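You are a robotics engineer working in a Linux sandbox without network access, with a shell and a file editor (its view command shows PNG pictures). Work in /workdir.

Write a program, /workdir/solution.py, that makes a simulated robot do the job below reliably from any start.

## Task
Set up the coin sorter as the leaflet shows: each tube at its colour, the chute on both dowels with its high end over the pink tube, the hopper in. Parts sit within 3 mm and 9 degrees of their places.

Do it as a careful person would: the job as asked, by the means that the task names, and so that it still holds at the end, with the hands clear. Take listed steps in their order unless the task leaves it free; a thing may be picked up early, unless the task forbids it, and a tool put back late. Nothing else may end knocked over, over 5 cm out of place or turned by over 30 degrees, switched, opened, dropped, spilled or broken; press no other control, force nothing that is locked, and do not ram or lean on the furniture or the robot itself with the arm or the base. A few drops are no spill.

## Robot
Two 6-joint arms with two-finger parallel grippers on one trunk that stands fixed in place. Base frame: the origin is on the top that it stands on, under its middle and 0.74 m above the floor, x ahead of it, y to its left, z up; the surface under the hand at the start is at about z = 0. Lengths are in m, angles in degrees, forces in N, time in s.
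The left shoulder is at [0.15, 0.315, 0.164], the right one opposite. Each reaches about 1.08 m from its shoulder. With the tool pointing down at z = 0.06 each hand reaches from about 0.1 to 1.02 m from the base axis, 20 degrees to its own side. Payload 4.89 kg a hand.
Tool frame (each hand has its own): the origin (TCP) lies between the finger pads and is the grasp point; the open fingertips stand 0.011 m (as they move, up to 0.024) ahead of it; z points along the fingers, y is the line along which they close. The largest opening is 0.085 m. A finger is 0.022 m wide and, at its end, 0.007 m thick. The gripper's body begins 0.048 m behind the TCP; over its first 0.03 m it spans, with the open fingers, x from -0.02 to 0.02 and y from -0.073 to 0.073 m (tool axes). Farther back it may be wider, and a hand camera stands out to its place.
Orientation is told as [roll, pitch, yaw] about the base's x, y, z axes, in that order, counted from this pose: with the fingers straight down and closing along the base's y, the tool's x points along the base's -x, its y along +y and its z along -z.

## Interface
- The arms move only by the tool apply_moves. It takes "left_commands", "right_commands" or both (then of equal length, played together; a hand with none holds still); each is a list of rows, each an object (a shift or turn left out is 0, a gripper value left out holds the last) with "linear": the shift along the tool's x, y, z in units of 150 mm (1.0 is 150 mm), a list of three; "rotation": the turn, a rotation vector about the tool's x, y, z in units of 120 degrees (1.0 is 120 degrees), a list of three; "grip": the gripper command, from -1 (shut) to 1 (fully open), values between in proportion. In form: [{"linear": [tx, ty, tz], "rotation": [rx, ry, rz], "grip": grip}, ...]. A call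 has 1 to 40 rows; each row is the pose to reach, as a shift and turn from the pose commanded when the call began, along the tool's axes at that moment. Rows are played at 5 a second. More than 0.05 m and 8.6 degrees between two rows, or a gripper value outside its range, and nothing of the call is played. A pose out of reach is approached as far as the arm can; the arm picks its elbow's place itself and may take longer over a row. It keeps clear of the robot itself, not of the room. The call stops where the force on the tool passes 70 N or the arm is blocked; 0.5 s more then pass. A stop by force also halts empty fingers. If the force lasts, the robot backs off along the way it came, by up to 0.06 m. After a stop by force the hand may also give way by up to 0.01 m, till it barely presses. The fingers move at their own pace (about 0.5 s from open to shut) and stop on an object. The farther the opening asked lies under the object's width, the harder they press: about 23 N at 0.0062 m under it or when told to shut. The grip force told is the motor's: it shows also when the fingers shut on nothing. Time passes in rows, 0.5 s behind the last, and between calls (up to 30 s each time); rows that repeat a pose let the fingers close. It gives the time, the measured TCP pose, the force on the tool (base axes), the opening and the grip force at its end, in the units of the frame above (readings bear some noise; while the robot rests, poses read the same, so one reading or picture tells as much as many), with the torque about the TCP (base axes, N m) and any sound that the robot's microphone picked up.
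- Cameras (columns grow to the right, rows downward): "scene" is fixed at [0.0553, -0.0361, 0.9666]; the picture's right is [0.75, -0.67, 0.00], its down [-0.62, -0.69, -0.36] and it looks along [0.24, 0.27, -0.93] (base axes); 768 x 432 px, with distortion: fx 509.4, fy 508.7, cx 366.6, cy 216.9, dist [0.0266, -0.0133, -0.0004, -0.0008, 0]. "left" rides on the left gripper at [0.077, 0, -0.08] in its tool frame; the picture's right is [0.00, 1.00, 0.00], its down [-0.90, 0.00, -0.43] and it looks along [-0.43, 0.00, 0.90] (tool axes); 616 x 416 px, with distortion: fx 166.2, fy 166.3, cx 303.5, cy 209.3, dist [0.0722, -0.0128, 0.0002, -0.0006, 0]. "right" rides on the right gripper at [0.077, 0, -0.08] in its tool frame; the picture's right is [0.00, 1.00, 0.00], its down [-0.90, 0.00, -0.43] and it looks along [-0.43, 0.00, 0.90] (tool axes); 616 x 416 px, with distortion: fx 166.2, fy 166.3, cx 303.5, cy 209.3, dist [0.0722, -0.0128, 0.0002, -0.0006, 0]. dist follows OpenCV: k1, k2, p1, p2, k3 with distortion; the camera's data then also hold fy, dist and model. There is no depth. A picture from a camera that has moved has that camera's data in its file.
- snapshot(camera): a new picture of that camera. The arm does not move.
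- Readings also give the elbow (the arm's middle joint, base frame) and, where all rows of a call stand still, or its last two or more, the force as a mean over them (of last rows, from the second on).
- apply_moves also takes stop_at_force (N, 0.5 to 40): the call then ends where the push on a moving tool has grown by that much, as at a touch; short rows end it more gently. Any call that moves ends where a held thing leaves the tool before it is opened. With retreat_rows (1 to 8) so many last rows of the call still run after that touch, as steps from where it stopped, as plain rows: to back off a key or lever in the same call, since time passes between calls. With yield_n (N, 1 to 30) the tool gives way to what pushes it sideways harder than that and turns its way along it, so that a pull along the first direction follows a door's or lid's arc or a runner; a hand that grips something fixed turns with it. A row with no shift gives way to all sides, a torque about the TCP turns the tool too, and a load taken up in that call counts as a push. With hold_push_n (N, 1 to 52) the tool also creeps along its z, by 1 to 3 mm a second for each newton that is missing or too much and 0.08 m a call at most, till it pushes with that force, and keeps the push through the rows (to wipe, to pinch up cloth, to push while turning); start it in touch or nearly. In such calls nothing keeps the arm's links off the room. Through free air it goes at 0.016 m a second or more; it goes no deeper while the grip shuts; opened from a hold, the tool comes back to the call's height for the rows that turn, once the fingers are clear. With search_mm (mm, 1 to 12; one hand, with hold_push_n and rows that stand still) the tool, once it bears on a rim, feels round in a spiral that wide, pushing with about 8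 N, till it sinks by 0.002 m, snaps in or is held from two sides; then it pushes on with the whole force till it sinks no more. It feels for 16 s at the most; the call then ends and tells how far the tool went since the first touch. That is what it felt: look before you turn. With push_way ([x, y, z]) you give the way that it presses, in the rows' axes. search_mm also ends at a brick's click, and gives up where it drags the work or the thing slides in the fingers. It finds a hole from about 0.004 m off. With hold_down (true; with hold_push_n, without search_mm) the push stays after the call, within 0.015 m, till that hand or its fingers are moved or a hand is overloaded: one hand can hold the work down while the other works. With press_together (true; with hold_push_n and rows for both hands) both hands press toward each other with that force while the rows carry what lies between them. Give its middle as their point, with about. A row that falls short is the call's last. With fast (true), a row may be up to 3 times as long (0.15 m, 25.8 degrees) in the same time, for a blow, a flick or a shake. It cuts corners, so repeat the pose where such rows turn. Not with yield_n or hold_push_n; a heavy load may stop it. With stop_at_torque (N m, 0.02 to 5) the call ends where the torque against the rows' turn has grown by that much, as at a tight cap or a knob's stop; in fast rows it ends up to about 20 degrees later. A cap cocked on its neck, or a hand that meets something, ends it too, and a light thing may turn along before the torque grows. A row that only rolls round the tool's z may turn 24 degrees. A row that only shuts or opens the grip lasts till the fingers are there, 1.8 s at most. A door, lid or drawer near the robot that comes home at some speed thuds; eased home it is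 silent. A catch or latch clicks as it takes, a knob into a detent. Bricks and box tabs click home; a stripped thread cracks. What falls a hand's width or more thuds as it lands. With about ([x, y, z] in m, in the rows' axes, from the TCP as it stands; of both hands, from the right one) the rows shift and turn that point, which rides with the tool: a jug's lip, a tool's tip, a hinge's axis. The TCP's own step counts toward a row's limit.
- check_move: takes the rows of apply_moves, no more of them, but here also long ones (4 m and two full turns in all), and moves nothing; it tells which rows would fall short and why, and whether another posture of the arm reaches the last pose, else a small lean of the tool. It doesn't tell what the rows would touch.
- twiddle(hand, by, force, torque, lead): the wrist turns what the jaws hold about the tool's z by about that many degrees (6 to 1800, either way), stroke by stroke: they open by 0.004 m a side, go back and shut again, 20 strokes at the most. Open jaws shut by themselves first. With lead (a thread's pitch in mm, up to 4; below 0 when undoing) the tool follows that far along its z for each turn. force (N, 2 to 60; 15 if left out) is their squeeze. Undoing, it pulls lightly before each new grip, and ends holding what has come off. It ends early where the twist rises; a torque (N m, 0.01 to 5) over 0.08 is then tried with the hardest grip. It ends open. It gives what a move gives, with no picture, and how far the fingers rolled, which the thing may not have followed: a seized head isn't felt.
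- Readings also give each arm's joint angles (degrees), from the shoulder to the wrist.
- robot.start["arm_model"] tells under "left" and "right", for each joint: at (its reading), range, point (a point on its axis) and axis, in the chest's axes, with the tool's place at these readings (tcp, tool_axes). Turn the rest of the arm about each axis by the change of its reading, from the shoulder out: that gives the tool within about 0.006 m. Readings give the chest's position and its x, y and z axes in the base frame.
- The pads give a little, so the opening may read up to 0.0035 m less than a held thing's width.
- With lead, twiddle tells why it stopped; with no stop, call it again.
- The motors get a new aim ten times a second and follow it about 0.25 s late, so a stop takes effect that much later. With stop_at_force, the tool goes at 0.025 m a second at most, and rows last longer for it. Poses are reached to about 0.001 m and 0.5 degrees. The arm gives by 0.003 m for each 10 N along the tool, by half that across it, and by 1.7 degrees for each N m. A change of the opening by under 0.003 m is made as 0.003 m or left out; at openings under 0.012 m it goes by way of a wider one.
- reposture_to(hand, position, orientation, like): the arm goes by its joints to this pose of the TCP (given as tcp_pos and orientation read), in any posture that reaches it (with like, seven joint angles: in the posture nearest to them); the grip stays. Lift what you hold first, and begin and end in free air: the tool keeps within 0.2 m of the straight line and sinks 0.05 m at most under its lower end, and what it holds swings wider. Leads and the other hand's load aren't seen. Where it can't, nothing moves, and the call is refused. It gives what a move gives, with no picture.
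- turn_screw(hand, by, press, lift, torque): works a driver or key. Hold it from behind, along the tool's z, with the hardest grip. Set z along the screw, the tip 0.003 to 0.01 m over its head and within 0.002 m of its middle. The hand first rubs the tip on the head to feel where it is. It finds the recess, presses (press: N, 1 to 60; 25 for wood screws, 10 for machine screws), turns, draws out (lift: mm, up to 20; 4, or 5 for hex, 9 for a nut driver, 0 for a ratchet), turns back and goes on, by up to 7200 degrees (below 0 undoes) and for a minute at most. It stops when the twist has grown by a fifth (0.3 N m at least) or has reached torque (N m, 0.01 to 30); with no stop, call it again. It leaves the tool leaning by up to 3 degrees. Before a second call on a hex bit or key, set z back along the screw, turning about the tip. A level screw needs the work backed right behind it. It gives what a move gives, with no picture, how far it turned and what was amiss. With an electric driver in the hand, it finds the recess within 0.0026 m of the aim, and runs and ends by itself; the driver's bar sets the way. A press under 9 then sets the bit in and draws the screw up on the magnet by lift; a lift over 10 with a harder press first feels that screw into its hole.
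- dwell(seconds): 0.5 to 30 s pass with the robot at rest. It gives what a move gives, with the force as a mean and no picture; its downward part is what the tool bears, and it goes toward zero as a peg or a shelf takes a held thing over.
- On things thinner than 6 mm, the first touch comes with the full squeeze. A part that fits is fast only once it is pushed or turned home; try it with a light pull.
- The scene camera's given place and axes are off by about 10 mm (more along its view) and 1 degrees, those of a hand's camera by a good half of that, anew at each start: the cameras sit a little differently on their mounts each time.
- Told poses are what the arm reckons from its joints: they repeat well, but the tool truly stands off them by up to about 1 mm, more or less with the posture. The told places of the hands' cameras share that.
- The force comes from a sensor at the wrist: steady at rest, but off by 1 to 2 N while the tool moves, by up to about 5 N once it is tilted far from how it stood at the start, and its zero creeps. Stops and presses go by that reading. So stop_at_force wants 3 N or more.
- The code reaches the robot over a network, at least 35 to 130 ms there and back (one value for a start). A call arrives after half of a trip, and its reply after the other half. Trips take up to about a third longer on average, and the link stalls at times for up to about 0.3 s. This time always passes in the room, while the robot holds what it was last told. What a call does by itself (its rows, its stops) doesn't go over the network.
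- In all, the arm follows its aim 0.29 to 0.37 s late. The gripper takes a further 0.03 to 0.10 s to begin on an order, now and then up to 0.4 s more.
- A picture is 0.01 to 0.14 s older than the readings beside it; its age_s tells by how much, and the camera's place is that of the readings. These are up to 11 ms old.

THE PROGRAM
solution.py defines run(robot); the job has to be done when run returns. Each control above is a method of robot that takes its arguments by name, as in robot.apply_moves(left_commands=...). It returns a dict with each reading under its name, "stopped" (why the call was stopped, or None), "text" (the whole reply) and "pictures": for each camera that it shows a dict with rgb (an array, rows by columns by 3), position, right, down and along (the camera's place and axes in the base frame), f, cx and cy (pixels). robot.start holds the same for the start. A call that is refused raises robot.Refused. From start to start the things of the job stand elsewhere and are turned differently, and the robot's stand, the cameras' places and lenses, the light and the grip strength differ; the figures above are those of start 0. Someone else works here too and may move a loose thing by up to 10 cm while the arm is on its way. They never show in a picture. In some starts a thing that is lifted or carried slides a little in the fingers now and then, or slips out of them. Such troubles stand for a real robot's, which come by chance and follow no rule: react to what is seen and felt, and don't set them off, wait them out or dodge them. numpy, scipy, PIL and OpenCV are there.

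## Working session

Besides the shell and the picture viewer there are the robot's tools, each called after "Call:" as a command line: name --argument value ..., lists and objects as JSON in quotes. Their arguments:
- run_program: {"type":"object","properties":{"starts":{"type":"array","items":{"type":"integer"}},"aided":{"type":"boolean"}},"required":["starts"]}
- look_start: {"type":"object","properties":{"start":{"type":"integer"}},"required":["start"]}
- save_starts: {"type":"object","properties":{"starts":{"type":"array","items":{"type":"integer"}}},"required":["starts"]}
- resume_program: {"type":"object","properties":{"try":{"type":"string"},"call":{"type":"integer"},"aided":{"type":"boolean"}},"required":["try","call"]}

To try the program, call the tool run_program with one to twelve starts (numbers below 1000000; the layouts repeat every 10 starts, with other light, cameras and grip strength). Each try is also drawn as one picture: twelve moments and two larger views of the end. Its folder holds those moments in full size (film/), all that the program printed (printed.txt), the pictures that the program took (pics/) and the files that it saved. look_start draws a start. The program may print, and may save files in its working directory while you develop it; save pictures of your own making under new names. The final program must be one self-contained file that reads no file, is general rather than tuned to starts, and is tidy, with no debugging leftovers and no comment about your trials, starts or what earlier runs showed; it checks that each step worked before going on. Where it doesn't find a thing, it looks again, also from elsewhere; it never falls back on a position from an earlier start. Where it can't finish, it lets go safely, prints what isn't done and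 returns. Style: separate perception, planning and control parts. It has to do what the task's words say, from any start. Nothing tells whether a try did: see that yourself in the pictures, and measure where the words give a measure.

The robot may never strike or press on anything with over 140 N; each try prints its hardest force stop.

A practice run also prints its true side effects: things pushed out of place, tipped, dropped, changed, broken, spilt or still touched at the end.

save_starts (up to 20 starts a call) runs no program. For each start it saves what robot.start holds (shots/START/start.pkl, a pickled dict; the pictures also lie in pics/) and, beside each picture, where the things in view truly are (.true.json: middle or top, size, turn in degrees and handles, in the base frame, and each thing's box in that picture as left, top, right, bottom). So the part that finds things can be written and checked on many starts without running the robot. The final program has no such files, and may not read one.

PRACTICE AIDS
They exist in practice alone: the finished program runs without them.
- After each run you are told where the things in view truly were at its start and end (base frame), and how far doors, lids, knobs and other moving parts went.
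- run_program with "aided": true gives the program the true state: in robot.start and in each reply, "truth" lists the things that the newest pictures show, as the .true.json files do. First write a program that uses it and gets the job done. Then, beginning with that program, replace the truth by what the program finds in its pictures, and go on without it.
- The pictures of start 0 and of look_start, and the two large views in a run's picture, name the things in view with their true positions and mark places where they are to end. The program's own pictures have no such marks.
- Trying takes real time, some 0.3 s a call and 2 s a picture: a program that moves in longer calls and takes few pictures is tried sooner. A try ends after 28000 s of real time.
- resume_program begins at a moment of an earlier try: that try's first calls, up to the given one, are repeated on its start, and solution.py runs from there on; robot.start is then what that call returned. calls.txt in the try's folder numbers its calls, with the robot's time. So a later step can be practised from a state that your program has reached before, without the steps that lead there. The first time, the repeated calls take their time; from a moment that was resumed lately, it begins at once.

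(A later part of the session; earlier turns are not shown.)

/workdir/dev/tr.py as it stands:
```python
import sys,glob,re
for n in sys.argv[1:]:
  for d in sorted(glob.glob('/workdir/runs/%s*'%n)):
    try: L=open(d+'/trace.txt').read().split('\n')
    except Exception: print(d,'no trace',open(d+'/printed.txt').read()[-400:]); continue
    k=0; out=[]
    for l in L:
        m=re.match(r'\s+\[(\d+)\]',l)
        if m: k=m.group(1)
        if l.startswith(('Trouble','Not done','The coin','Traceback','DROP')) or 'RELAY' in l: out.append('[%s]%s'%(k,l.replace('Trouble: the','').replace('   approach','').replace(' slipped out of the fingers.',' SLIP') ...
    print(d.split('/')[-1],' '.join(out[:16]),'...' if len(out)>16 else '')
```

Call:
run_program --starts '[40,41,42,43,44,45,46,47,48,49]' --aided true

```text
start 40: the program ran to its end; ended at 466 s after 274 calls; force stops 0; side effects: none; picture: runs/020_start40/film.png
truly, at the start (base frame, m): sorter base middle [0.382, 0.192, 0.051], turned -104.0 degrees; pink coin tube middle [0.245, 0.122, 0.035], turned 95.0 degrees; yellow coin tube middle [0.165, 0.107, 0.03], turned -1.0 degrees; green coin tube middle [0.079, 0.132, 0.03], turned 46.0 degrees; blue coin tube middle [0.147, 0.179, 0.03], turned 100.0 degrees; purple coin tube middle [0.241, 0.176, 0.035], turned 95.0 degrees; coin chute middle [0.292, 0.414, 0.046], turned 176.0 degrees; bottle-top hopper middle [0.266, -0.107, 0.028], turned 90.0 degrees; coin sorter leaflet middle [0.588, 0.13, 0.133], turned -94.0 degrees; pink plug middle [0.352, -0.152, 0.006], turned -90.0 degrees; tube holder middle [0.245, 0.122, 0.007], turned -85.0 degrees; pink plug middle [0.352, -0.248, 0.006], turned -90.0 degrees; pink lead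 middle [0.249, -0.2, 0.003]; yellow plug middle [0.352, -0.292, 0.006], turned -90.0 degrees
truly, at the end (base frame, m): sorter base middle [0.382, 0.192, 0.051], turned -104.0 degrees; pink coin tube middle [0.395, 0.241, 0.048], turned 127.0 degrees; yellow coin tube middle [0.386, 0.206, 0.048], turned 35.0 degrees; green coin tube middle [0.378, 0.172, 0.048], turned 82.0 degrees; blue coin tube middle [0.369, 0.137, 0.048], turned 110.0 degrees; purple coin tube middle [0.36, 0.102, 0.048], turned 99.0 degrees; coin chute middle [0.382, 0.192, 0.13], turned -104.0 degrees; bottle-top hopper middle [0.405, 0.281, 0.191], turned 104.0 degrees
hopper
None
The coin sorter is set up.
calls 274 pics 72 real 665 cpu 86

start 41: the program ran to its end; ended at 492 s after 282 calls; force stops 0; side effects: none; picture: runs/020_start41/film.png
truly, at the start (base frame, m): sorter base middle [0.348, 0.202, 0.051], turned -93.0 degrees; pink coin tube middle [0.137, 0.108, 0.03], turned 63.0 degrees; yellow coin tube middle [0.241, -0.018, 0.03], turned 115.0 degrees; green coin tube middle [0.153, 0.297, 0.03], turned -112.0 degrees; blue coin tube middle [0.062, 0.212, 0.03], turned 63.0 degrees; purple coin tube middle [0.127, 0.225, 0.03], turned 142.0 degrees; coin chute middle [0.334, 0.444, 0.046], turned 174.0 degrees; bottle-top hopper middle [0.356, -0.019, 0.028], turned 54.0 degrees; coin sorter leaflet middle [0.563, 0.086, 0.133], turned -95.0 degrees; pink plug middle [0.352, -0.152, 0.006], turned -90.0 degrees; tube holder middle [0.208, 0.19, 0.007], turned -90.0 degrees
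truly, at the end (base frame, m): sorter base middle [0.348, 0.202, 0.051], turned -93.0 degrees; pink coin tube middle [0.351, 0.254, 0.048], turned 44.0 degrees; yellow coin tube middle [0.349, 0.219, 0.048], turned 112.0 degrees; green coin tube middle [0.346, 0.182, 0.048], turned 160.0 degrees; blue coin tube middle [0.344, 0.146, 0.048], turned 31.0 degrees; purple coin tube middle [0.342, 0.111, 0.048], turned 26.0 degrees; coin chute middle [0.348, 0.203, 0.13], turned -93.0 degrees; bottle-top hopper middle [0.354, 0.294, 0.191], turned 81.0 degrees
hopper
None
The coin sorter is set up.
calls 282 pics 73 real 696 cpu 90

start 42: the program ran to its end; ended at 554 s after 306 calls; force stops 0; side effects: none; picture: runs/020_start42/film.png
truly, at the start (base frame, m): sorter base middle [0.365, 0.194, 0.051], turned -72.0 degrees; pink coin tube middle [0.125, 0.161, 0.03], turned 81.0 degrees; yellow coin tube middle [0.213, 0.003, 0.03], turned -24.0 degrees; green coin tube middle [0.227, 0.34, 0.03], turned -2.0 degrees; blue coin tube middle [0.127, 0.076, 0.03], turned -156.0 degrees; purple coin tube middle [0.157, 0.223, 0.03], turned -88.0 degrees; coin chute middle [0.303, 0.463, 0.046], turned 149.0 degrees; bottle-top hopper middle [0.263, -0.064, 0.028], turned -18.0 degrees; coin sorter leaflet middle [0.595, 0.154, 0.133], turned -85.0 degrees; pink plug middle [0.352, -0.152, 0.006], turned -90.0 degrees; pink lead middle [0.249, -0.2, 0.003]; tube holder middle [0.208, 0.19, 0.007], turned -90.0 degrees; pink plug middle [0.352, -0.248, 0.006], turned -90.0 degrees; yellow plug middle [0.352, -0.292, 0.006], turned -90.0 degrees
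truly, at the end (base frame, m): sorter base middle [0.338, 0.133, 0.051], turned -64.0 degrees; yellow coin tube middle [0.331, 0.147, 0.048], turned -27.0 degrees; green coin tube middle [0.347, 0.114, 0.048], turned -8.0 degrees; blue coin tube middle [0.362, 0.082, 0.048], turned 138.0 degrees; purple coin tube middle [0.378, 0.05, 0.048], turned -82.0 degrees; coin chute middle [0.338, 0.132, 0.13], turned -65.0 degrees; bottle-top hopper middle [0.299, 0.216, 0.191], turned 18.0 degrees
hopper
None
The coin sorter is set up.
calls 306 pics 80 real 704 cpu 85

start 43: the program ran to its end; ended at 480 s after 280 calls; force stops 0; side effects: none; picture: runs/020_start43/film.png
truly, at the start (base frame, m): sorter base middle [0.342, 0.168, 0.051], turned 97.0 degrees; pink coin tube middle [0.201, 0.178, 0.035], turned 92.0 degrees; yellow coin tube middle [0.128, 0.149, 0.03], turned -104.0 degrees; green coin tube middle [0.233, 0.338, 0.03], turned -34.0 degrees; blue coin tube middle [0.072, 0.178, 0.03], turned 43.0 degrees; purple coin tube middle [0.16, 0.224, 0.03], turned 87.0 degrees; coin chute middle [0.442, 0.41, 0.046], turned 173.0 degrees; bottle-top hopper middle [0.248, -0.086, 0.028], turned -64.0 degrees; coin sorter leaflet middle [0.594, 0.137, 0.133], turned -88.0 degrees; pink plug middle [0.352, -0.152, 0.006], turned -90.0 degrees; tube holder middle [0.201, 0.178, 0.007], turned -88.0 degrees; pink plug middle [0.352, -0.248, 0.006], turned -90.0 degrees; pink lead middle [0.249, -0.2, 0.003]
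truly, at the end (base frame, m): sorter base middle [0.342, 0.168, 0.051], turned 97.0 degrees; green coin tube middle [0.339, 0.188, 0.048], turned -27.0 degrees; blue coin tube middle [0.335, 0.224, 0.048], turned 21.0 degrees; purple coin tube middle [0.331, 0.259, 0.048], turned 81.0 degrees; coin chute middle [0.342, 0.168, 0.13], turned 97.0 degrees; bottle-top hopper middle [0.352, 0.076, 0.191], turned -37.0 degrees
hopper
None
The coin sorter is set up.
calls 280 pics 73 real 717 cpu 91

start 44: the program ran to its end; ended at 591 s after 318 calls; force stops 0; side effects: none; picture: runs/020_start44/film.png
truly, at the start (base frame, m): sorter base middle [0.361, 0.271, 0.051], turned 105.0 degrees; pink coin tube middle [0.244, 0.233, 0.03], turned 37.0 degrees; yellow coin tube middle [0.227, 0.056, 0.03], turned 179.0 degrees; green coin tube middle [0.187, 0.476, 0.03], turned 84.0 degrees; blue coin tube middle [0.17, 0.181, 0.03], turned -54.0 degrees; purple coin tube middle [0.141, 0.283, 0.03], turned -43.0 degrees; coin chute middle [0.366, 0.493, 0.046], turned -2.0 degrees; bottle-top hopper middle [0.121, 0.048, 0.028], turned -160.0 degrees; coin sorter leaflet middle [0.567, 0.147, 0.133], turned -88.0 degrees; pink plug middle [0.352, -0.102, 0.006], turned -90.0 degrees; pink plug middle [0.352, -0.198, 0.006], turned -90.0 degrees; pink lead middle [0.249, -0.15, 0.003]; yellow plug middle [0.352, -0.242, 0.006], turned -90.0 degrees; tube holder middle [0.208, 0.24, 0.007], turned -90.0 degrees
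truly, at the end (base frame, m): sorter base middle [0.361, 0.271, 0.051], turned 105.0 degrees; pink coin tube middle [0.375, 0.221, 0.048], turned 23.0 degrees; yellow coin tube middle [0.365, 0.256, 0.048], turned -174.0 degrees; green coin tube middle [0.356, 0.29, 0.048], turned 31.0 degrees; blue coin tube middle [0.346, 0.326, 0.048], turned -59.0 degrees; purple coin tube middle [0.336, 0.36, 0.048], turned -58.0 degrees; coin chute middle [0.361, 0.271, 0.13], turned 105.0 degrees; bottle-top hopper middle [0.386, 0.183, 0.191], turned -93.0 degrees
hopper
None
The coin sorter is set up.
calls 318 pics 81 real 772 cpu 89

start 45: the program ran to its end; ended at 548 s after 315 calls; force stops 0; side effects: none; picture: runs/020_start45/film.png
truly, at the start (base frame, m): sorter base middle [0.352, 0.146, 0.051], turned 98.0 degrees; pink coin tube middle [0.228, 0.183, 0.035], turned 86.0 degrees; yellow coin tube middle [0.051, 0.13, 0.03], turned -82.0 degrees; green coin tube middle [0.265, 0.397, 0.03], turned -77.0 degrees; blue coin tube middle [0.155, 0.204, 0.03], turned -116.0 degrees; coin chute middle [0.298, 0.455, 0.046], turned 0.0 degrees; bottle-top hopper middle [0.263, -0.062, 0.028], turned -118.0 degrees; coin sorter leaflet middle [0.574, 0.096, 0.133], turned -85.0 degrees; pink plug middle [0.352, -0.152, 0.006], turned -90.0 degrees; tube holder middle [0.228, 0.183, 0.007], turned -94.0 degrees; pink plug middle [0.352, -0.248, 0.006], turned -90.0 degrees; pink lead middle [0.249, -0.2, 0.003]; yellow plug middle [0.352, -0.292, 0.006], turned -90.0 degrees
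truly, at the end (base frame, m): sorter base middle [0.352, 0.146, 0.051], turned 98.0 degrees; green coin tube middle [0.349, 0.166, 0.048], turned -72.0 degrees; blue coin tube middle [0.343, 0.202, 0.048], turned -138.0 degrees; purple coin tube middle [0.338, 0.238, 0.048], turned 4.0 degrees; coin chute middle [0.352, 0.146, 0.13], turned 99.0 degrees; bottle-top hopper middle [0.366, 0.055, 0.191], turned -101.0 degrees
hopper
None
The coin sorter is set up.
calls 315 pics 81 real 718 cpu 90

start 46: the program ran to its end; ended at 458 s after 252 calls; force stops 0; side effects: none; picture: runs/020_start46/film.png
truly, at the start (base frame, m): sorter base middle [0.376, 0.48, 0.051], turned -94.0 degrees; pink coin tube middle [0.208, 0.595, 0.03], turned 100.0 degrees; yellow coin tube middle [0.182, 0.384, 0.03], turned -18.0 degrees; green coin tube middle [0.256, 0.54, 0.035], turned 92.0 degrees; blue coin tube middle [0.262, 0.378, 0.035], turned 92.0 degrees; purple coin tube middle [0.143, 0.608, 0.03], turned 106.0 degrees; coin chute middle [0.386, 0.727, 0.046], turned 176.0 degrees; bottle-top hopper middle [0.077, 0.24, 0.028], turned -76.0 degrees; pink plug middle [0.352, 0.052, 0.006], turned -90.0 degrees; pink plug middle [0.352, 0.148, 0.006], turned -90.0 degrees; yellow plug middle [0.352, 0.008, 0.006], turned -90.0 degrees; yellow plug middle [0.352, -0.088, 0.006], turned -90.0 degrees; pink lead middle [0.249, 0.1, 0.003]; yellow lead middle [0.248, -0.04, 0.003]; coin sorter leaflet middle [0.575, 0.443, 0.133], turned -93.0 degrees
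truly, at the end (base frame, m): sorter base middle [0.376, 0.48, 0.051], turned -94.0 degrees; pink coin tube middle [0.38, 0.533, 0.048], turned 61.0 degrees; yellow coin tube middle [0.378, 0.497, 0.048], turned 113.0 degrees; green coin tube middle [0.375, 0.46, 0.048], turned 59.0 degrees; blue coin tube middle [0.372, 0.424, 0.048], turned 22.0 degrees; purple coin tube middle [0.369, 0.388, 0.048], turned 51.0 degrees; coin chute middle [0.377, 0.481, 0.13], turned -94.0 degrees; bottle-top hopper middle [0.385, 0.572, 0.191], turned -81.0 degrees
hopper
None
The coin sorter is set up.
calls 252 pics 65 real 468 cpu 53

start 47: the program ran to its end; ended at 533 s after 297 calls; force stops 0; side effects: none; picture: runs/020_start47/film.png
truly, at the start (base frame, m): sorter base middle [0.355, 0.182, 0.051], turned -99.0 degrees; pink coin tube middle [0.234, 0.231, 0.03], turned 24.0 degrees; yellow coin tube middle [0.195, 0.045, 0.03], turned -37.0 degrees; green coin tube middle [0.233, 0.449, 0.03], turned 38.0 degrees; blue coin tube middle [0.082, 0.199, 0.03], turned 155.0 degrees; purple coin tube middle [0.119, 0.252, 0.03], turned -5.0 degrees; coin chute middle [0.377, 0.502, 0.046], turned 104.0 degrees; bottle-top hopper middle [0.332, -0.076, 0.028], turned 58.0 degrees; coin sorter leaflet middle [0.566, 0.222, 0.133], turned -93.0 degrees; pink plug middle [0.352, -0.152, 0.006], turned -90.0 degrees; tube holder middle [0.196, 0.232, 0.007], turned -89.0 degrees; pink plug middle [0.352, -0.248, 0.006], turned -90.0 degrees
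truly, at the end (base frame, m): sorter base middle [0.355, 0.182, 0.051], turned -99.0 degrees; yellow coin tube middle [0.358, 0.197, 0.048], turned -50.0 degrees; green coin tube middle [0.352, 0.161, 0.048], turned 6.0 degrees; blue coin tube middle [0.345, 0.126, 0.048], turned 128.0 degrees; purple coin tube middle [0.34, 0.091, 0.048], turned -134.0 degrees; coin chute middle [0.355, 0.182, 0.13], turned -99.0 degrees; bottle-top hopper middle [0.37, 0.273, 0.191], turned 104.0 degrees
hopper
None
The coin sorter is set up.
calls 297 pics 76 real 755 cpu 92

start 48: the program ran to its end; ended at 951 s after 514 calls; force stops 0; side effects: none; picture: runs/020_start48/film.png
truly, at the start (base frame, m): sorter base middle [0.336, 0.214, 0.051], turned -92.0 degrees; pink coin tube middle [0.082, 0.197, 0.03], turned 98.0 degrees; yellow coin tube middle [0.149, -0.004, 0.03], turned -125.0 degrees; green coin tube middle [0.124, 0.258, 0.03], turned 106.0 degrees; blue coin tube middle [0.123, 0.13, 0.03], turned -86.0 degrees; purple coin tube middle [0.215, 0.237, 0.035], turned 91.0 degrees; coin chute middle [0.306, 0.433, 0.046], turned -178.0 degrees; bottle-top hopper middle [0.294, -0.058, 0.028], turned -178.0 degrees; coin sorter leaflet middle [0.525, 0.142, 0.133], turned -87.0 degrees; pink plug middle [0.352, -0.152, 0.006], turned -90.0 degrees; tube holder middle [0.215, 0.183, 0.007], turned -89.0 degrees
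truly, at the end (base frame, m): sorter base middle [0.294, 0.179, 0.051], turned -85.0 degrees; pink coin tube middle [0.29, 0.232, 0.048], turned 117.0 degrees; yellow coin tube middle [0.293, 0.195, 0.048], turned -51.0 degrees; green coin tube middle [0.295, 0.159, 0.048], turned 113.0 degrees; blue coin tube middle [0.298, 0.123, 0.048], turned -63.0 degrees; purple coin tube middle [0.302, 0.087, 0.048], turned -6.0 degrees; coin chute middle [0.294, 0.18, 0.13], turned -86.0 degrees; bottle-top hopper middle [0.512, 0.309, 0.028], turned 101.0 degrees; coin sorter leaflet middle [0.639, 0.115, 0.133], turned -94.0 degrees; pink plug middle [0.352, -0.152, 0.006], turned -90.0 degrees; tube holder middle [0.21, 0.179, 0.007], turned -86.0 degrees; pink plug middle [0.352, -0.248, 0.006], turned -90.0 degrees; pink lead middle [0.249, -0.2, 0.003]
Giving up: the base is not to be seen.
Trouble: the left hand has no free way.
Not done: hopper.
calls 514 pics 143 real 950 cpu 129

start 49: the program ran to its end; ended at 639 s after 356 calls; force stops 0; side effects: none; picture: runs/020_start49/film.png
truly, at the start (base frame, m): sorter base middle [0.372, 0.108, 0.051], turned -103.0 degrees; pink coin tube middle [0.133, 0.281, 0.03], turned -176.0 degrees; yellow coin tube middle [0.259, -0.017, 0.03], turned 163.0 degrees; green coin tube middle [0.066, 0.212, 0.03], turned -175.0 degrees; blue coin tube middle [0.266, 0.246, 0.03], turned 178.0 degrees; purple coin tube middle [0.208, 0.244, 0.035], turned 90.0 degrees; coin chute middle [0.372, 0.501, 0.046], turned 99.0 degrees; bottle-top hopper middle [0.164, -0.051, 0.028], turned -107.0 degrees; coin sorter leaflet middle [0.586, 0.24, 0.133], turned -87.0 degrees; pink plug middle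 [0.352, -0.152, 0.006], turned -90.0 degrees; tube holder middle [0.208, 0.19, 0.007], turned -90.0 degrees; pink lead middle [0.249, -0.2, 0.003]
truly, at the end (base frame, m): sorter base middle [0.372, 0.108, 0.051], turned -103.0 degrees; pink coin tube middle [0.384, 0.159, 0.048], turned 93.0 degrees; yellow coin tube middle [0.376, 0.124, 0.048], turned 66.0 degrees; green coin tube middle [0.368, 0.088, 0.048], turned 152.0 degrees; blue coin tube middle [0.36, 0.053, 0.048], turned 151.0 degrees; purple coin tube middle [0.352, 0.018, 0.048], turned 12.0 degrees; coin chute middle [0.373, 0.108, 0.13], turned -102.0 degrees; bottle-top hopper middle [0.393, 0.198, 0.191], turned -57.0 degrees
hopper
None
The coin sorter is set up.
calls 356 pics 91 real 856 cpu 114
```

```bash
cd /workdir; python dev/tr.py 020; ls; ls dev; ls runs* tries* 2>/dev/null | tail -30
```

```text
020_start40 [272]The coin sorter is set up. 
020_start41 [280]The coin sorter is set up. 
020_start42 [304]The coin sorter is set up. 
020_start43 [278]The coin sorter is set up. 
020_start44 [102] purple tube SLIP [316]The coin sorter is set up. 
020_start45 [181] yellow tube SLIP [312]The coin sorter is set up. 
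020_start46 [249]The coin sorter is set up. 
020_start47 [295]The coin sorter is set up. 
020_start48 [368] hopper is not where it was. [403] chute is not where it was. [513] left hand has no free way. [513]Not done: hopper. 
020_start49 [176] yellow tube SLIP [195] yellow tube left cost 12.9 tilt 15/0 RELAY 25s [218] yellow tube right cost 10.9 tilt 45/45 RELAY 19s [353]The coin sorter is set up. 
dev
pics
runs
shots
solution.py
src
start0
a.png
b.png
basepar.pkl
build.py
cal.pkl
cam0.py
col.pkl
collect.py
data.py
debug.py
drop.py
e_base0.png
e_base1.png
e_chute0.png
e_chute1.png
e_chute2.png
e_hop.png
e_leaf0.png
e_leaf1.png
e_leaf2.png
e_leaf3.png
e_leaf4.png
e_ov.png
e_scene.png
e_scene2.png
e_tubes0.png
e_tubes1.png
ed.py
fit0.py
hop.pkl
lay.py
lg.py
lib0.py
lib1.py
m1.py
m2.py
m3.py
m4.py
m5.py
m6.py
m7.py
mem.py
mk
mont.py
mp.py
plantest.py
pt2.py
recorder.py
resume.txt
seg
sol.py
t1.py
t10.py
t11.py
t12.py
t13.py
t14.py
t15.py
t16.py
t17.py
t18.py
t19.py
t2.py
t20.py
t21.py
t22.py
t23.py
t3.py
t4.py
t5.py
t6.py
t7.py
t8.py
t9.py
tr.py
truthlib.py
viz.py
x1.py
013_start1
013_start2
014_start3
014_start5
015_start3
016_start3
017_start7
017_start8
018_start20
018_start21
018_start22
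018_start23
018_start25
018_start26
018_start27
018_start28
018_start29
018_start34
019_start32
019_start37
020_start40
020_start41
020_start42
020_start43
020_start44
020_start45
020_start46
020_start47
020_start48
020_start49
```

```bash
cd /workdir; cat src/a_geometry.py src/b_models.py
```

```text
"""Sets up the coin sorter: five tubes at their colours, the chute on its dowels, the hopper in.

The file has these parts: geometry, models, perception, planning, control and the job itself.
Poses are 4 x 4 matrices in the base frame, lengths are in metres and angles in degrees.
"""
from collections import Counter, namedtuple
from copy import copy
from functools import cached_property, lru_cache
from itertools import islice, product

import cv2
import numpy as np
from scipy.spatial import ConvexHull
from scipy.spatial.transform import Rotation

# ======================================================================================
# Geometry
# ======================================================================================

AHEAD, LEFT, UP = np.eye(3)
TOOL_DOWN = np.diag([-1.0, 1.0, -1.0, 1.0])


def frame(rotation=np.eye(3), position=(0, 0, 0)):
    rotation, position = np.asarray(rotation, float), np.asarray(position, float)
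    pose = np.zeros(np.broadcast_shapes(rotation.shape[:-2], position.shape[:-1]) + (4, 4))
    pose[..., :3, :3], pose[..., :3, 3], pose[..., 3, 3] = rotation, position, 1
    return pose


def shift(x=0.0, y=0.0, z=0.0):
    return frame(position=np.stack(np.broadcast_arrays(x, y, z), -1))


def motion(step):
    """The pose of a shift and a rotation vector, given as six numbers (or rows of six)."""
    step = np.asarray(step, float)
    return frame(Rotation.from_rotvec(step[..., 3:], degrees=True).as_matrix(), step[..., :3])


def turn(axis, angle):
    return motion(np.multiply.outer(angle, np.r_[0, 0, 0, axis]))


def step_of(pose):
    rotation = Rotation.from_matrix(pose[..., :3, :3]).as_rotvec(degrees=True)
    return np.concatenate([pose[..., :3, 3], rotation], -1)


def invert(pose):
    return np.linalg.inv(pose)


def place_of(pose):
    return pose[..., :3, 3]


def carry(pose, points):
    """Points given in a pose's own frame, in the outer frame; one set for each pose."""
    points = np.asarray(points, float)
    if pose.ndim == 2:
        return points @ pose[:3, :3].T + pose[:3, 3]
    return points @ pose[:, :3, :3].transpose(0, 2, 1) + pose[:, None, :3, 3]


def dot(a, b):
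    return np.sum(a * b, -1)


def length(vectors):
    return np.sqrt(dot(vectors, vectors))


def unit(vectors):
    vectors = np.asarray(vectors, float)
    return vectors / np.maximum(length(vectors), 1e-12)[..., None]


def angle_between(a, b):
    return np.degrees(np.arccos(np.clip(dot(unit(a), unit(b)), -1, 1)))


def bearing(vectors):
    return np.degrees(np.arctan2(vectors[..., 1], vectors[..., 0]))


def wrap(angles):
    return (angles + 180) % 360 - 180


def tilt_of(pose):
    return angle_between(pose[..., :3, 2], UP)


def gap(a, b):
    """Distance and angle between two poses."""
    step = step_of(invert(a) @ b)
    return length(step[..., :3]), length(step[..., 3:])


def swing(a, b):
    """The shortest turn that takes direction a to direction b."""
    return turn(unit(np.cross(a, b) + 1e-9 * np.cross(a, (0.6, 0.8, 0))), angle_between(a, b))


def straight(a, b, pitch, angle=7.0):
    """Evenly spaced poses after a, up to b."""
    step = step_of(invert(a) @ b)
    count = int(np.ceil(max(length(step[:3]) / pitch, length(step[3:]) / angle, 1)))
    return a @ motion(np.arange(1, count + 1)[:, None] / count * step)


def ring(radius, z, count=12, x=0.0, y=0.0):
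    angles = np.arange(count) * 2 * np.pi / count
    return np.c_[x + radius * np.cos(angles), y + radius * np.sin(angles), np.full(count, z)]


def grid(xs, ys, zs):
    return np.array(list(product(*map(np.atleast_1d, (xs, ys, zs)))), float)


def both(value):
    return -value, value


class Solid:
    """The convex hull of some corners, for collision and line-of-sight tests."""

    BEVELS = unit(np.delete(grid(*[(-1, 0, 1)] * 3), 13, 0))

    def __init__(self, *corners):
        self.corners = np.vstack(corners)
        self.faces = np.unique(ConvexHull(self.corners).equations[:, :3].round(4) + 0.0, axis=0)
        self.planes = np.vstack([self.faces, self.BEVELS])
        self.offsets = (self.corners @ self.planes.T).max(0)

    @classmethod
    def box(cls, xs, ys, zs):
        return cls(grid(xs, ys, zs))

    @classmethod
    def rod(cls, a, b, radius):
        axis = np.subtract(b, a)
        return cls(ring(radius, 0), ring(radius, length(axis))).at(shift(*a) @ swing(UP, axis))

    def at(self, pose):
        moved, rotation = copy(self), pose[:3, :3].T
        moved.corners = carry(pose, self.corners)
        moved.faces, moved.planes = self.faces @ rotation, self.planes @ rotation
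        moved.offsets = self.offsets + moved.planes @ place_of(pose)
        return moved

    def skin(self, pitch=0.009):
        """Points spread over the surface."""
        points = []
        for triangle in self.corners[ConvexHull(self.corners).simplices]:
            count = int(length(triangle - np.roll(triangle, 1, 0)).max() / pitch) + 2
            a, b = np.triu_indices(count)
            points.append(np.c_[a, b - a, count - 1 - b] / (count - 1) @ triangle)
        points = np.vstack(points)
        return np.vstack([self.corners, points[np.unique(points // pitch, axis=0, return_index=True)[1]]])

    def distance(self, points):
        """A close lower bound of the points' signed distance from the surface."""
        return (points @ self.planes.T - self.offsets).max(-1)

    def entry(self, eye, rays, growth=0.0):
        """The multiple of each ray at which it enters the solid; infinite where it misses."""
        height = eye @ self.faces.T - self.offsets[:len(self.faces)] - growth
        sinking = 1e-12 - rays @ self.faces.T
        crossing = height / sinking
        enter = np.where(sinking > 0, crossing, 0).max(-1)
        leave = np.where(sinking > 0, np.inf, crossing).min(-1)
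        return np.where(leave > enter, enter, np.inf)


def hidden(solids, eye, points, growth=0.0):
    rays = points - eye
    result = np.zeros(rays.shape[:-1], bool)
    for solid in solids:
        result |= solid.entry(eye, rays, growth) < 1
    return result


# ======================================================================================
# Models of the things and of the gripper
# ======================================================================================

COLOURS = ("pink", "yellow", "green", "blue", "purple")
TONES = COLOURS + ("table", "wood", "card", "grey", "light", "dark", "any", "ridge")

Edges = namedtuple("Edges", "points along inward tone")
Patch = namedtuple("Patch", "tone wanted weight points")
Grasp = namedtuple("Grasp", "pose width")


def line(a, b, inward, tone, count=8):
    """Samples of a straight edge that has the tone on its inward side."""
    a, b = np.asarray(a, float), np.asarray(b, float)
    points = a + (np.arange(count)[:, None] + 0.8) / (count + 0.6) * (b - a)
    return Edges(points, np.tile(unit(b - a), (count, 1)), np.tile(inward, (count, 1)), np.full(count, TONES.index(tone)))


def arc(centre, radius, tone, outward=-1.0, upward=0.0, span=(-180, 180), count=16):
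    angles = np.radians(span[0] + (np.arange(count) + 0.5) / count * (span[1] - span[0]))
    radial = np.c_[np.cos(angles), np.sin(angles), np.zeros(count)]
    return Edges(centre + radius * radial, np.cross(UP, radial), outward * radial + upward * UP,
                 np.full(count, TONES.index(tone)))


def border(corners, tone, pitch):
    middle = np.mean(corners, 0)
    return [line(a, b, middle - (a + b) / 2, tone, max(3, int(length(b - a) / pitch)))
            for a, b in zip(corners, np.roll(corners, 1, 0))]


def rectangle(xs, ys, z):
    return grid(xs, ys, z)[[0, 1, 3, 2]]


def flanks(radius, heights, half_angle, tone, count):
    """The two lines along which a cylinder is seen against its background."""
    sides = [carry(turn(UP, angle), AHEAD) for angle in both(half_angle)]
    return [line(radius * side + heights[0] * UP, radius * side + heights[1] * UP, -side, tone, count) for side in sides]


def joined(edges):
    return Edges(*map(np.concatenate, zip(*edges)))


def moved_edges(pose, edges):
    rotation = pose[:3, :3].T
    return Edges(carry(pose, edges.points), edges.along @ rotation, edges.inward @ rotation, edges.tone)


class Shape:
    """What is known of a thing, in its own frame, which has its origin under its middle.

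    body: solids that stand in the way; walls: solids that hide the thing's own features;
    patches: where its colours are and are not; grasps: tool poses for holding it, each with its width there;
    stands: upright poses of rest; falls: those it may have after a fall; lays: those it can be laid down in.
    """

    name = ""
    is_round = False
    body = walls = patches = grasps = falls = lays = ()
    stands = (np.eye(4),)
    edges = None

    def outline(self, eye):
        return self.edges

    def gripped(self, opening):
        """The thing as it looks between the fingers."""
        return self

    def facing(self, pose, eye):
        """The pose, a round thing spun so that its x axis looks at the eye."""
        if not self.is_round:
            return pose
        return pose @ turn(UP, bearing(np.einsum("...ji,...j", pose[..., :3, :3], eye - place_of(pose))))

    def movement(self, before, after):
        """The motion between two poses, a round thing's spin left out."""
        if not self.is_round:
            return after @ invert(before)
        turned = swing(before[:3, 2], after[:3, 2])
        return shift(*carry(after, self.middle)) @ turned @ shift(*-carry(before, self.middle))

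    @cached_property
    def skin(self):
        return np.vstack([solid.skin() for solid in self.body])

    @cached_property
    def middle(self):
        return np.r_[0, 0, self.skin[:, 2].max() / 2]


def grasp(height, lean, depth, width):
    """A hold on the point at a height on a thing's axis, which lies `depth` ahead of the TCP."""
    return Grasp(shift(z=height) @ lean @ TOOL_DOWN @ shift(z=-depth), width)


class Tube(Shape):
    is_round = True
    HEIGHT, BAND = 0.060, (0.026, 0.054)

    def __init__(self, colour, radius):
        self.name, self.colour, self.radius = f"{colour} tube", colour, radius
        self.body = [Solid.rod((0, 0, 0), self.HEIGHT * UP, radius)]
        lying = shift(z=radius) @ turn(LEFT, 90)
        self.stands, self.lays = (np.eye(4), shift(z=Holder.FLOOR)), (lying,)
        self.falls = (lying, shift(z=Holder.TOP) @ lying, shift(z=Base.TOP) @ lying, shift(z=self.HEIGHT) @ turn(LEFT, 180),
                      shift(z=Holder.TOP), shift(z=Base.FLOOR), shift(z=Base.TOP))
        self.grasps = [grasp(0.042, turn(LEFT, pitch), 0.013, 2 * radius) for pitch in (0, -15, 15, -30, 30)]
        self.grasps += [grasp(0.030, turn(LEFT, pitch), 0.034 - radius, 2 * radius) for pitch in (-45, 45, -135, 135)]
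        self.grasps += [grasp(height, turn(LEFT, pitch), 0.0267 - radius, 2 * radius)
                        for height, pitch in product((0.030, 0.015, 0.045, 0.002, 0.058), both(90))]
        self.grasps += [grasp(0.030, turn(AHEAD, roll) @ shift(aside), 0.0213 - radius, self.HEIGHT)
                        for aside, roll in product((0, -0.004, 0.004, -0.008, 0.008), both(90))]
        front = ring(0.8 * radius, 0, 6)[[-1, 0, 1]]
        self.patches = [
            Patch(colour, True, 1.0, np.vstack([front + z * UP for z in (0.031, 0.040, 0.049)])),
            Patch(colour, True, 0.2, grid(0.3 * radius, both(0.3 * radius), 0.002)),
            Patch(colour, False, 0.5, grid(0, radius + 0.005, (0.030, 0.040, 0.050))),
            Patch(colour, False, 0.5, grid(0, -radius - 0.005, (0.030, 0.040, 0.050))),
            Patch(colour, False, 0.5, grid(both(radius + 0.003), 0, (-0.008, 0.066))),
            Patch(colour, False, 0.2, grid(radius, both(0.3 * radius), (0.017, 0.059))),
            Patch("table", False, 0.4, np.vstack([front + z * UP for z in (0.013, 0.020)]))]

    def outline(self, eye):
        radius, (low, high) = self.radius, self.BAND
        edges = [arc(self.HEIGHT * UP, radius - 0.001, "ridge", count=24)]
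        half = np.degrees(np.arccos(radius / max(eye[0], radius)))
        if half > 50:
            front = both(half - 12)
            edges += flanks(radius, self.BAND, half, self.colour, 7)
            edges += [arc(low * UP, radius, self.colour, 0, 1, front, 12),
                      arc(high * UP, radius, self.colour, 0, -1, front, 12)]
        if abs(eye[2] - self.HEIGHT / 2) < eye[0]:
            edges += flanks(radius, (0.004, low), half, "any", 6) + [arc(0.003 * UP, radius, self.colour, 0, -1, both(60), 8)]
        floor = both(max(half, 50)) if eye[2] > 0 else both(180)
        return joined(edges + [arc(0.0015 * UP, radius, "any", span=floor, count=12)])


class Hopper(Shape):
    name, is_round, squash = "hopper", True, 0.0
    RADIUS, BORE, NECK = 0.0294, 0.027, 0.0163
    HEIGHT, HEM, BAND, SHOULDER, COLLAR = 0.055, 0.049, 0.0435, 0.041, 0.012

    def __init__(self):
        self.body = [Solid(ring(self.NECK, 0), ring(self.RADIUS, self.SHOULDER), ring(self.RADIUS, self.HEIGHT))]
        lying = turn(LEFT, 90 - np.degrees(np.arctan2(self.RADIUS - self.NECK, self.SHOULDER))) @ shift(-self.NECK)
        self.falls = lying, shift(z=self.HEIGHT) @ turn(LEFT, 180)
        self.lays = (shift(z=self.RADIUS) @ turn(LEFT, 90),)
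        self.grasps = [grasp(0.047, turn(LEFT, pitch), 0.003, 2 * self.RADIUS)
                       for pitch in (0, -15, 15, -30, 30, -45, 45, -75, 75)]
        self.grasps += [grasp(0.038, turn(LEFT, pitch), 0.009, 2 * self.RADIUS) for pitch in both(135)]
        self.patches = [Patch("blue", True, 0.4, half) for half in np.split(ring(0.026, 0.048, 16), 4)]
        self.patches += [Patch("blue", True, 0.4, np.vstack([ring(0.019, 0.022, 6), ring(0.016, 0.006, 6)])),
                         Patch("blue", False, 0.5, grid(0, 0.035, (0.030, 0.042, 0.055))),
                         Patch("blue", False, 0.5, grid(0, -0.035, (0.030, 0.042, 0.055))),
                         Patch("blue", False, 0.5, grid(both(0.036), both(0.01), (-0.01, 0.062)))]

    def outline(self, eye):
        half = np.degrees(np.arccos(self.RADIUS / max(eye[0], self.RADIUS)))
        near, far = both(half), (half + 10, 350 - half)
        edges = [arc(self.HEIGHT * UP, self.RADIUS, "blue", span=far, count=24),
                 arc(self.HEM * UP, self.BORE, "any", span=(120, 240), count=10)]
        if half > 45:
            edges += flanks(self.RADIUS, (self.BAND, self.HEIGHT), half, "blue", 4)
            edges += [arc(self.HEIGHT * UP, self.BORE, "any", span=near), arc(self.BAND * UP, self.RADIUS, "any", span=near)]
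        if eye[0] - self.NECK > 0.4 * abs(eye[2]):
            edges.append(arc(0 * UP, self.NECK, "blue", span=both(50), count=12))
        else:
            edges.append(arc(0 * UP, self.NECK - 0.001, "blue", 1))
        edges = joined(edges)
        return edges._replace(points=edges.points * (1 + self.squash / 4, 1 - self.squash, 1))

    def gripped(self, opening):
        squashed = copy(self)
        squashed.squash = max(1 - (opening + 0.001) / (2 * self.RADIUS), 0)
        return squashed


class Base(Shape):
    name = "base"
    TOP, FLOOR, POST, DOWEL, SPAN = 0.030, 0.018, 0.084, 0.102, 0.130
    HOLES = -0.052 + 0.036 * np.arange(5)
    RADII = 0.01055 + 0.0012 * np.arange(5)

    def __init__(self):
        posts = [rectangle(np.add(x, both(0.011)), both(0.020), self.POST) for x in both(self.SPAN)]
        self.walls = [Solid.box(both(0.145), both(0.045), (0, self.TOP))]
        self.walls += [Solid(top, top * (1, 1, 0)) for top in posts]
        self.walls += [Solid.rod((x, 0, self.POST), (x, 0, self.DOWEL), 0.004) for x in both(self.SPAN)]
        self.body = self.walls
        edges = border(rectangle(both(0.145), both(0.045), self.TOP), "light", 0.010)
        edges += [edge for top in posts for edge in border(top, "any", 0.006)]
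        edges += [line(corner, corner * (1, 1, 0.4), AHEAD, "any", 5) for top in posts for corner in top]
        self.patches = [Patch("wood", True, 1.0, grid(np.linspace(-0.1, 0.1, 6), (0.022, 0.036), self.TOP)),
                        Patch("wood", True, 1.0, grid(np.r_[-0.1, -0.08, self.HOLES + 0.018], -0.033, self.TOP)),
                        Patch("wood", False, 0.5, grid(np.linspace(-0.12, 0.12, 4), both(0.058), 0.01))]
        for colour, x, radius in zip(COLOURS, self.HOLES, self.RADII):
            edges += [arc((x, 0, self.TOP), radius, "dark"), arc((x, -0.031, self.TOP), 0.00625, colour, count=10)]
            self.patches.append(Patch(colour, True, 0.4, ring(0.002, self.TOP, 3, x, -0.031)))
        self.edges = joined(edges)


class Holder(Shape):
    name = "holder"
    TOP, FLOOR = 0.014, 0.005

    def __init__(self):
        self.body = self.walls = [Solid.box(both(0.135), both(0.024), (0, self.TOP))]
        self.edges = joined(border(rectangle(both(0.135), both(0.024), self.TOP), "light", 0.012))
        along = (-0.129, -0.081, -0.027, 0.027, 0.081, 0.129)
        self.patches = [Patch("wood", True, 1.0, grid(xs, both(0.015), self.TOP)) for xs in (along[:3], along[3:])]
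        self.patches += [Patch("wood", False, 0.7, grid(along, y, 0.005)) for y in both(0.036)]
        self.patches += [Patch("wood", False, 0.3, grid(x, both(0.012), 0.005)) for x in both(0.146)]


class Chute(Shape):
    name = "chute"
    END, HALF, INNER, PLATE, BALANCE, TOP, TAB = 0.1155, 0.02175, 0.01875, -0.092, -0.022, 0.092, 0.005

    def __init__(self):
        def brim(x, y):
            return np.array([x, y, 0.0555 - 0.288 * x])

        def wall(xs, ys):
            return Solid(grid(xs, ys, 0), [brim(x, y) for x in xs for y in ys])

        ends, plate = both(self.END), rectangle(np.add(self.PLATE, both(0.024)), both(0.024), self.TOP)
        tabs = [rectangle((side * self.END, side * 0.142), both(0.019), self.TAB) for side in both(1)]
        ramp = shift(z=0.038) @ turn(LEFT, np.degrees(np.arctan(0.26)))
        stretch = np.hypot(1, 0.26)
        holes = Base.HOLES * stretch
        boards = [Solid(plate, plate - 0.004 * UP)] + [Solid(tab, tab * (1, 1, 0)) for tab in tabs]
        self.body = [wall(ends, both(self.HALF))] + boards
        self.walls = boards + [wall(ends, (side * self.INNER, side * self.HALF)) for side in both(1)]
        self.walls += [wall((x, 0.974 * x), both(self.HALF)) for x in ends]
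        self.falls = self.lays = tuple(shift(z=0.023) @ turn(AHEAD, angle) for angle in both(90))
        self.grasps = [grasp(0.040, shift(self.BALANCE) @ turn(LEFT, pitch) @ turn(UP, 180), 0, 2 * self.HALF)
                       for pitch in (0, -15, 15, 30)]
        self.grasps += [grasp(0, shift(self.PLATE, 0, 0.090) @ turn(UP, spin) @ turn(LEFT, pitch), depth, 0.048)
                        for spin, (pitch, depth) in product(both(90), ((-45, 0.008), (45, 0.008), (-90, 0.006), (90, 0.006)))]
        for x, spin, roll in product((-0.012, 0.03), (0, 180), both(90)):
            height = brim(x - 0.011, 0)[2]
            self.grasps.append(grasp(height / 2, shift(x) @ turn(AHEAD, roll) @ turn(UP, spin), 0.001, height))

        edges = border(plate, "wood", 0.006) + [arc((self.PLATE, 0, self.TOP), 0.0185, "dark", count=20)]
        edges += [edge for tab in tabs for edge in border(tab, "any", 0.006)]
        edges += [arc((x, 0, self.TAB), 0.0044, "any", count=8) for x in both(Base.SPAN)]
        edges += [line(brim(self.END, -self.HALF), brim(self.END, self.HALF), -AHEAD, "any")]
        on_ramp = [arc((x, 0, 0), 0.008 + 0.00125 * i, "grey", 1) for i, x in enumerate(holes)]
        for side in both(1):
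            y, inward = side * self.HALF, -side * LEFT
            edges += [line(brim(-0.066, y), brim(self.END, y), inward, "any", 20),
                      line((-self.END, y, 0), (self.END, y, 0), UP, "any", 10),
                      line((-self.END, y, 0), brim(-self.END, y), AHEAD, "any", 6)]
            on_ramp.append(line((-0.066, side * self.INNER, 0), (0.112, side * self.INNER, 0), inward, "grey", 20))
        self.edges = joined(edges + [moved_edges(ramp, joined(on_ramp))])

        flank = [brim(x, 0) * (1, 1, share) for x in np.linspace(-0.1, 0.1, 5) for share in (0.25, 0.8)]
        self.patches = [
            Patch("wood", True, 1.0, grid(np.add(self.PLATE, both(0.019)), both(0.019), self.TOP)),
            Patch("wood", True, 0.4, grid(both(0.131), both(0.012), self.TAB)),
            Patch("grey", True, 1.0, carry(ramp, grid(holes - 0.018, (-0.012, 0, 0.012), 0))),
            Patch("grey", False, 0.5, carry(ramp, grid(holes, 0, 0))),
            Patch("card", True, 1.0, np.vstack([np.add(flank, y * LEFT) for y in both(self.HALF)]))]


class Leaflet(Shape):
    name = "leaflet"

    def __init__(self):
        half, foot, height = 0.21, 0.0965, 0.265
        self.body = [Solid(grid(both(half), both(foot), 0), grid(both(half), 0, height))]
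        face, slant = shift(y=-foot) @ swing(LEFT, np.array([0, foot, height])), np.hypot(foot, height)
        self.edges = moved_edges(face, joined(border(rectangle(both(half), (0, slant), 0), "any", 0.015)))
        across = np.linspace(-0.18, 0.18, 7)
        self.patches = [Patch("grey", True, 1.0, carry(face, grid(across, (0.008, 0.03, 0.1, 0.18), 0))),
                        Patch("grey", False, 1.0, grid(across, -foot - 0.012, 0))]
        for side in both(1):
            self.patches += [Patch("grey", True, 0.5, carry(face, grid(side * (half - 0.012), (0.01, 0.025), 0))),
                             Patch("grey", False, 0.7, grid(side * (half + 0.012), (-foot, 0.005 - foot), 0))]


BASE, HOLDER, CHUTE, HOPPER, LEAFLET = Base(), Holder(), Chute(), Hopper(), Leaflet()
TUBES = [Tube(colour, 0.0103 + 0.0012 * i) for i, colour in enumerate(COLOURS)]

# Each part's place on the thing that bears it, how deep it sinks in to get there,
# and how far aside it has to be held for the camera to see past it.
Seat = namedtuple("Seat", "bearer pose depth aside", defaults=[0.0])
SEATS = {tube: Seat(BASE, shift(x, 0, Base.FLOOR), Base.TOP - Base.FLOOR) for tube, x in zip(TUBES[::-1], Base.HOLES[::-1])}
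SEATS[CHUTE] = Seat(BASE, shift(z=Base.POST), Base.DOWEL - Base.POST, 0.07)
SEATS[HOPPER] = Seat(CHUTE, shift(Chute.PLATE, 0, Chute.TOP - Hopper.COLLAR) @ turn(UP, 180), Hopper.COLLAR)

FULL_OPENING = 0.085
CAMERA_MOUNT = shift(0.077, 0, -0.08) @ turn(UP, 90) @ turn(AHEAD, -25.55)
CAMERA_BODY = Solid(grid((0.062, 0.098), both(0.022), (-0.081, -0.12)), grid(0.035, both(0.02), (-0.115, -0.14)))


@lru_cache(maxsize=None)
def gripper_solids(opening):
    """Fingers and body in the tool frame, the camera left out."""
    half = opening / 2
    tip = np.sqrt(0.0575 ** 2 - (half - 0.005) ** 2) - 0.0335
    solids = [Solid.box(both(0.02), both(0.04), (-0.048, -0.095)), Solid.rod((0, 0, -0.08), (0, 0, -0.17), 0.04),
              Solid.box((-0.06, -0.035), both(0.02), (-0.082, -0.13))]
    for side in both(1):
        def span(inner, outer):
            return side * (half + inner), side * (half + outer)

        solids += [Solid(grid(both(0.011), span(0, 0.007), tip), grid(both(0.011), span(0, 0.014), (tip - 0.006, tip - 0.0375))),
                   Solid(grid(both(0.0145), span(0.005, 0.03), tip - 0.036), grid(both(0.02), span(0, 0.014), tip - 0.052),
                         grid(both(0.0145), side * min(half + 0.055, 0.073), (-0.066, -0.088)),
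                         grid(both(0.02), side * 0.013, -0.085))]
    return solids


@lru_cache(maxsize=None)
def gripper_skin(opening):
    return np.vstack([solid.skin() for solid in gripper_solids(opening)] + [CAMERA_BODY.skin()])


class Scene:
    """Where the things are believed to be, which parts are in their seats, and where the table is bare."""

    def __init__(self):
        self.poses = {}
        self.seated, self.lost = set(), {}
        self.clutter = []
        self.spots = np.zeros((0, 3))

    def solids(self, *left_out):
        return [solid.at(pose) for shape, pose in self.poses.items() if shape not in left_out for solid in shape.body]

    def middle(self, shape):
        return carry(self.poses[shape], shape.middle)

    def touches(self, shape, other):
        skin = carry(invert(self.poses[other]) @ self.poses[shape], shape.skin)
        return min(solid.distance(skin).min() for solid in other.body) < 0.005

    def riders(self, shape):
        """The thing and all that is seated on it."""
        return [shape] + [rider for part in self.seated if SEATS[part].bearer is shape for rider in self.riders(part)]

    def put(self, shape, pose):
        for rider in self.riders(shape)[1:]:
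            self.poses[rider] = pose @ invert(self.poses[shape]) @ self.poses[rider]
        self.poses[shape] = pose
        self.lost.pop(shape, None)

    def lose(self, shape, place):
        """Notes that a thing has to be looked for, starting at a place."""
        self.lost[shape] = np.array(place[:2])
        if shape is not BASE:
            for rider in self.riders(shape):
                self.lost[rider] = self.lost[shape]
                self.seated.discard(rider)
                self.poses.pop(rider, None)

    def settle(self, part):
        self.put(part, self.seat(part))
        self.seated.add(part)

    def seat(self, part):
        return self.poses[SEATS[part].bearer] @ SEATS[part].pose

    def is_at_seat(self, part, pose):
        error = invert(self.seat(part)) @ pose
        turned = tilt_of(error) if part.is_round else length(step_of(error)[3:])
        return length(carry(error, part.middle) - part.middle) < 0.003 and turned < 6
```

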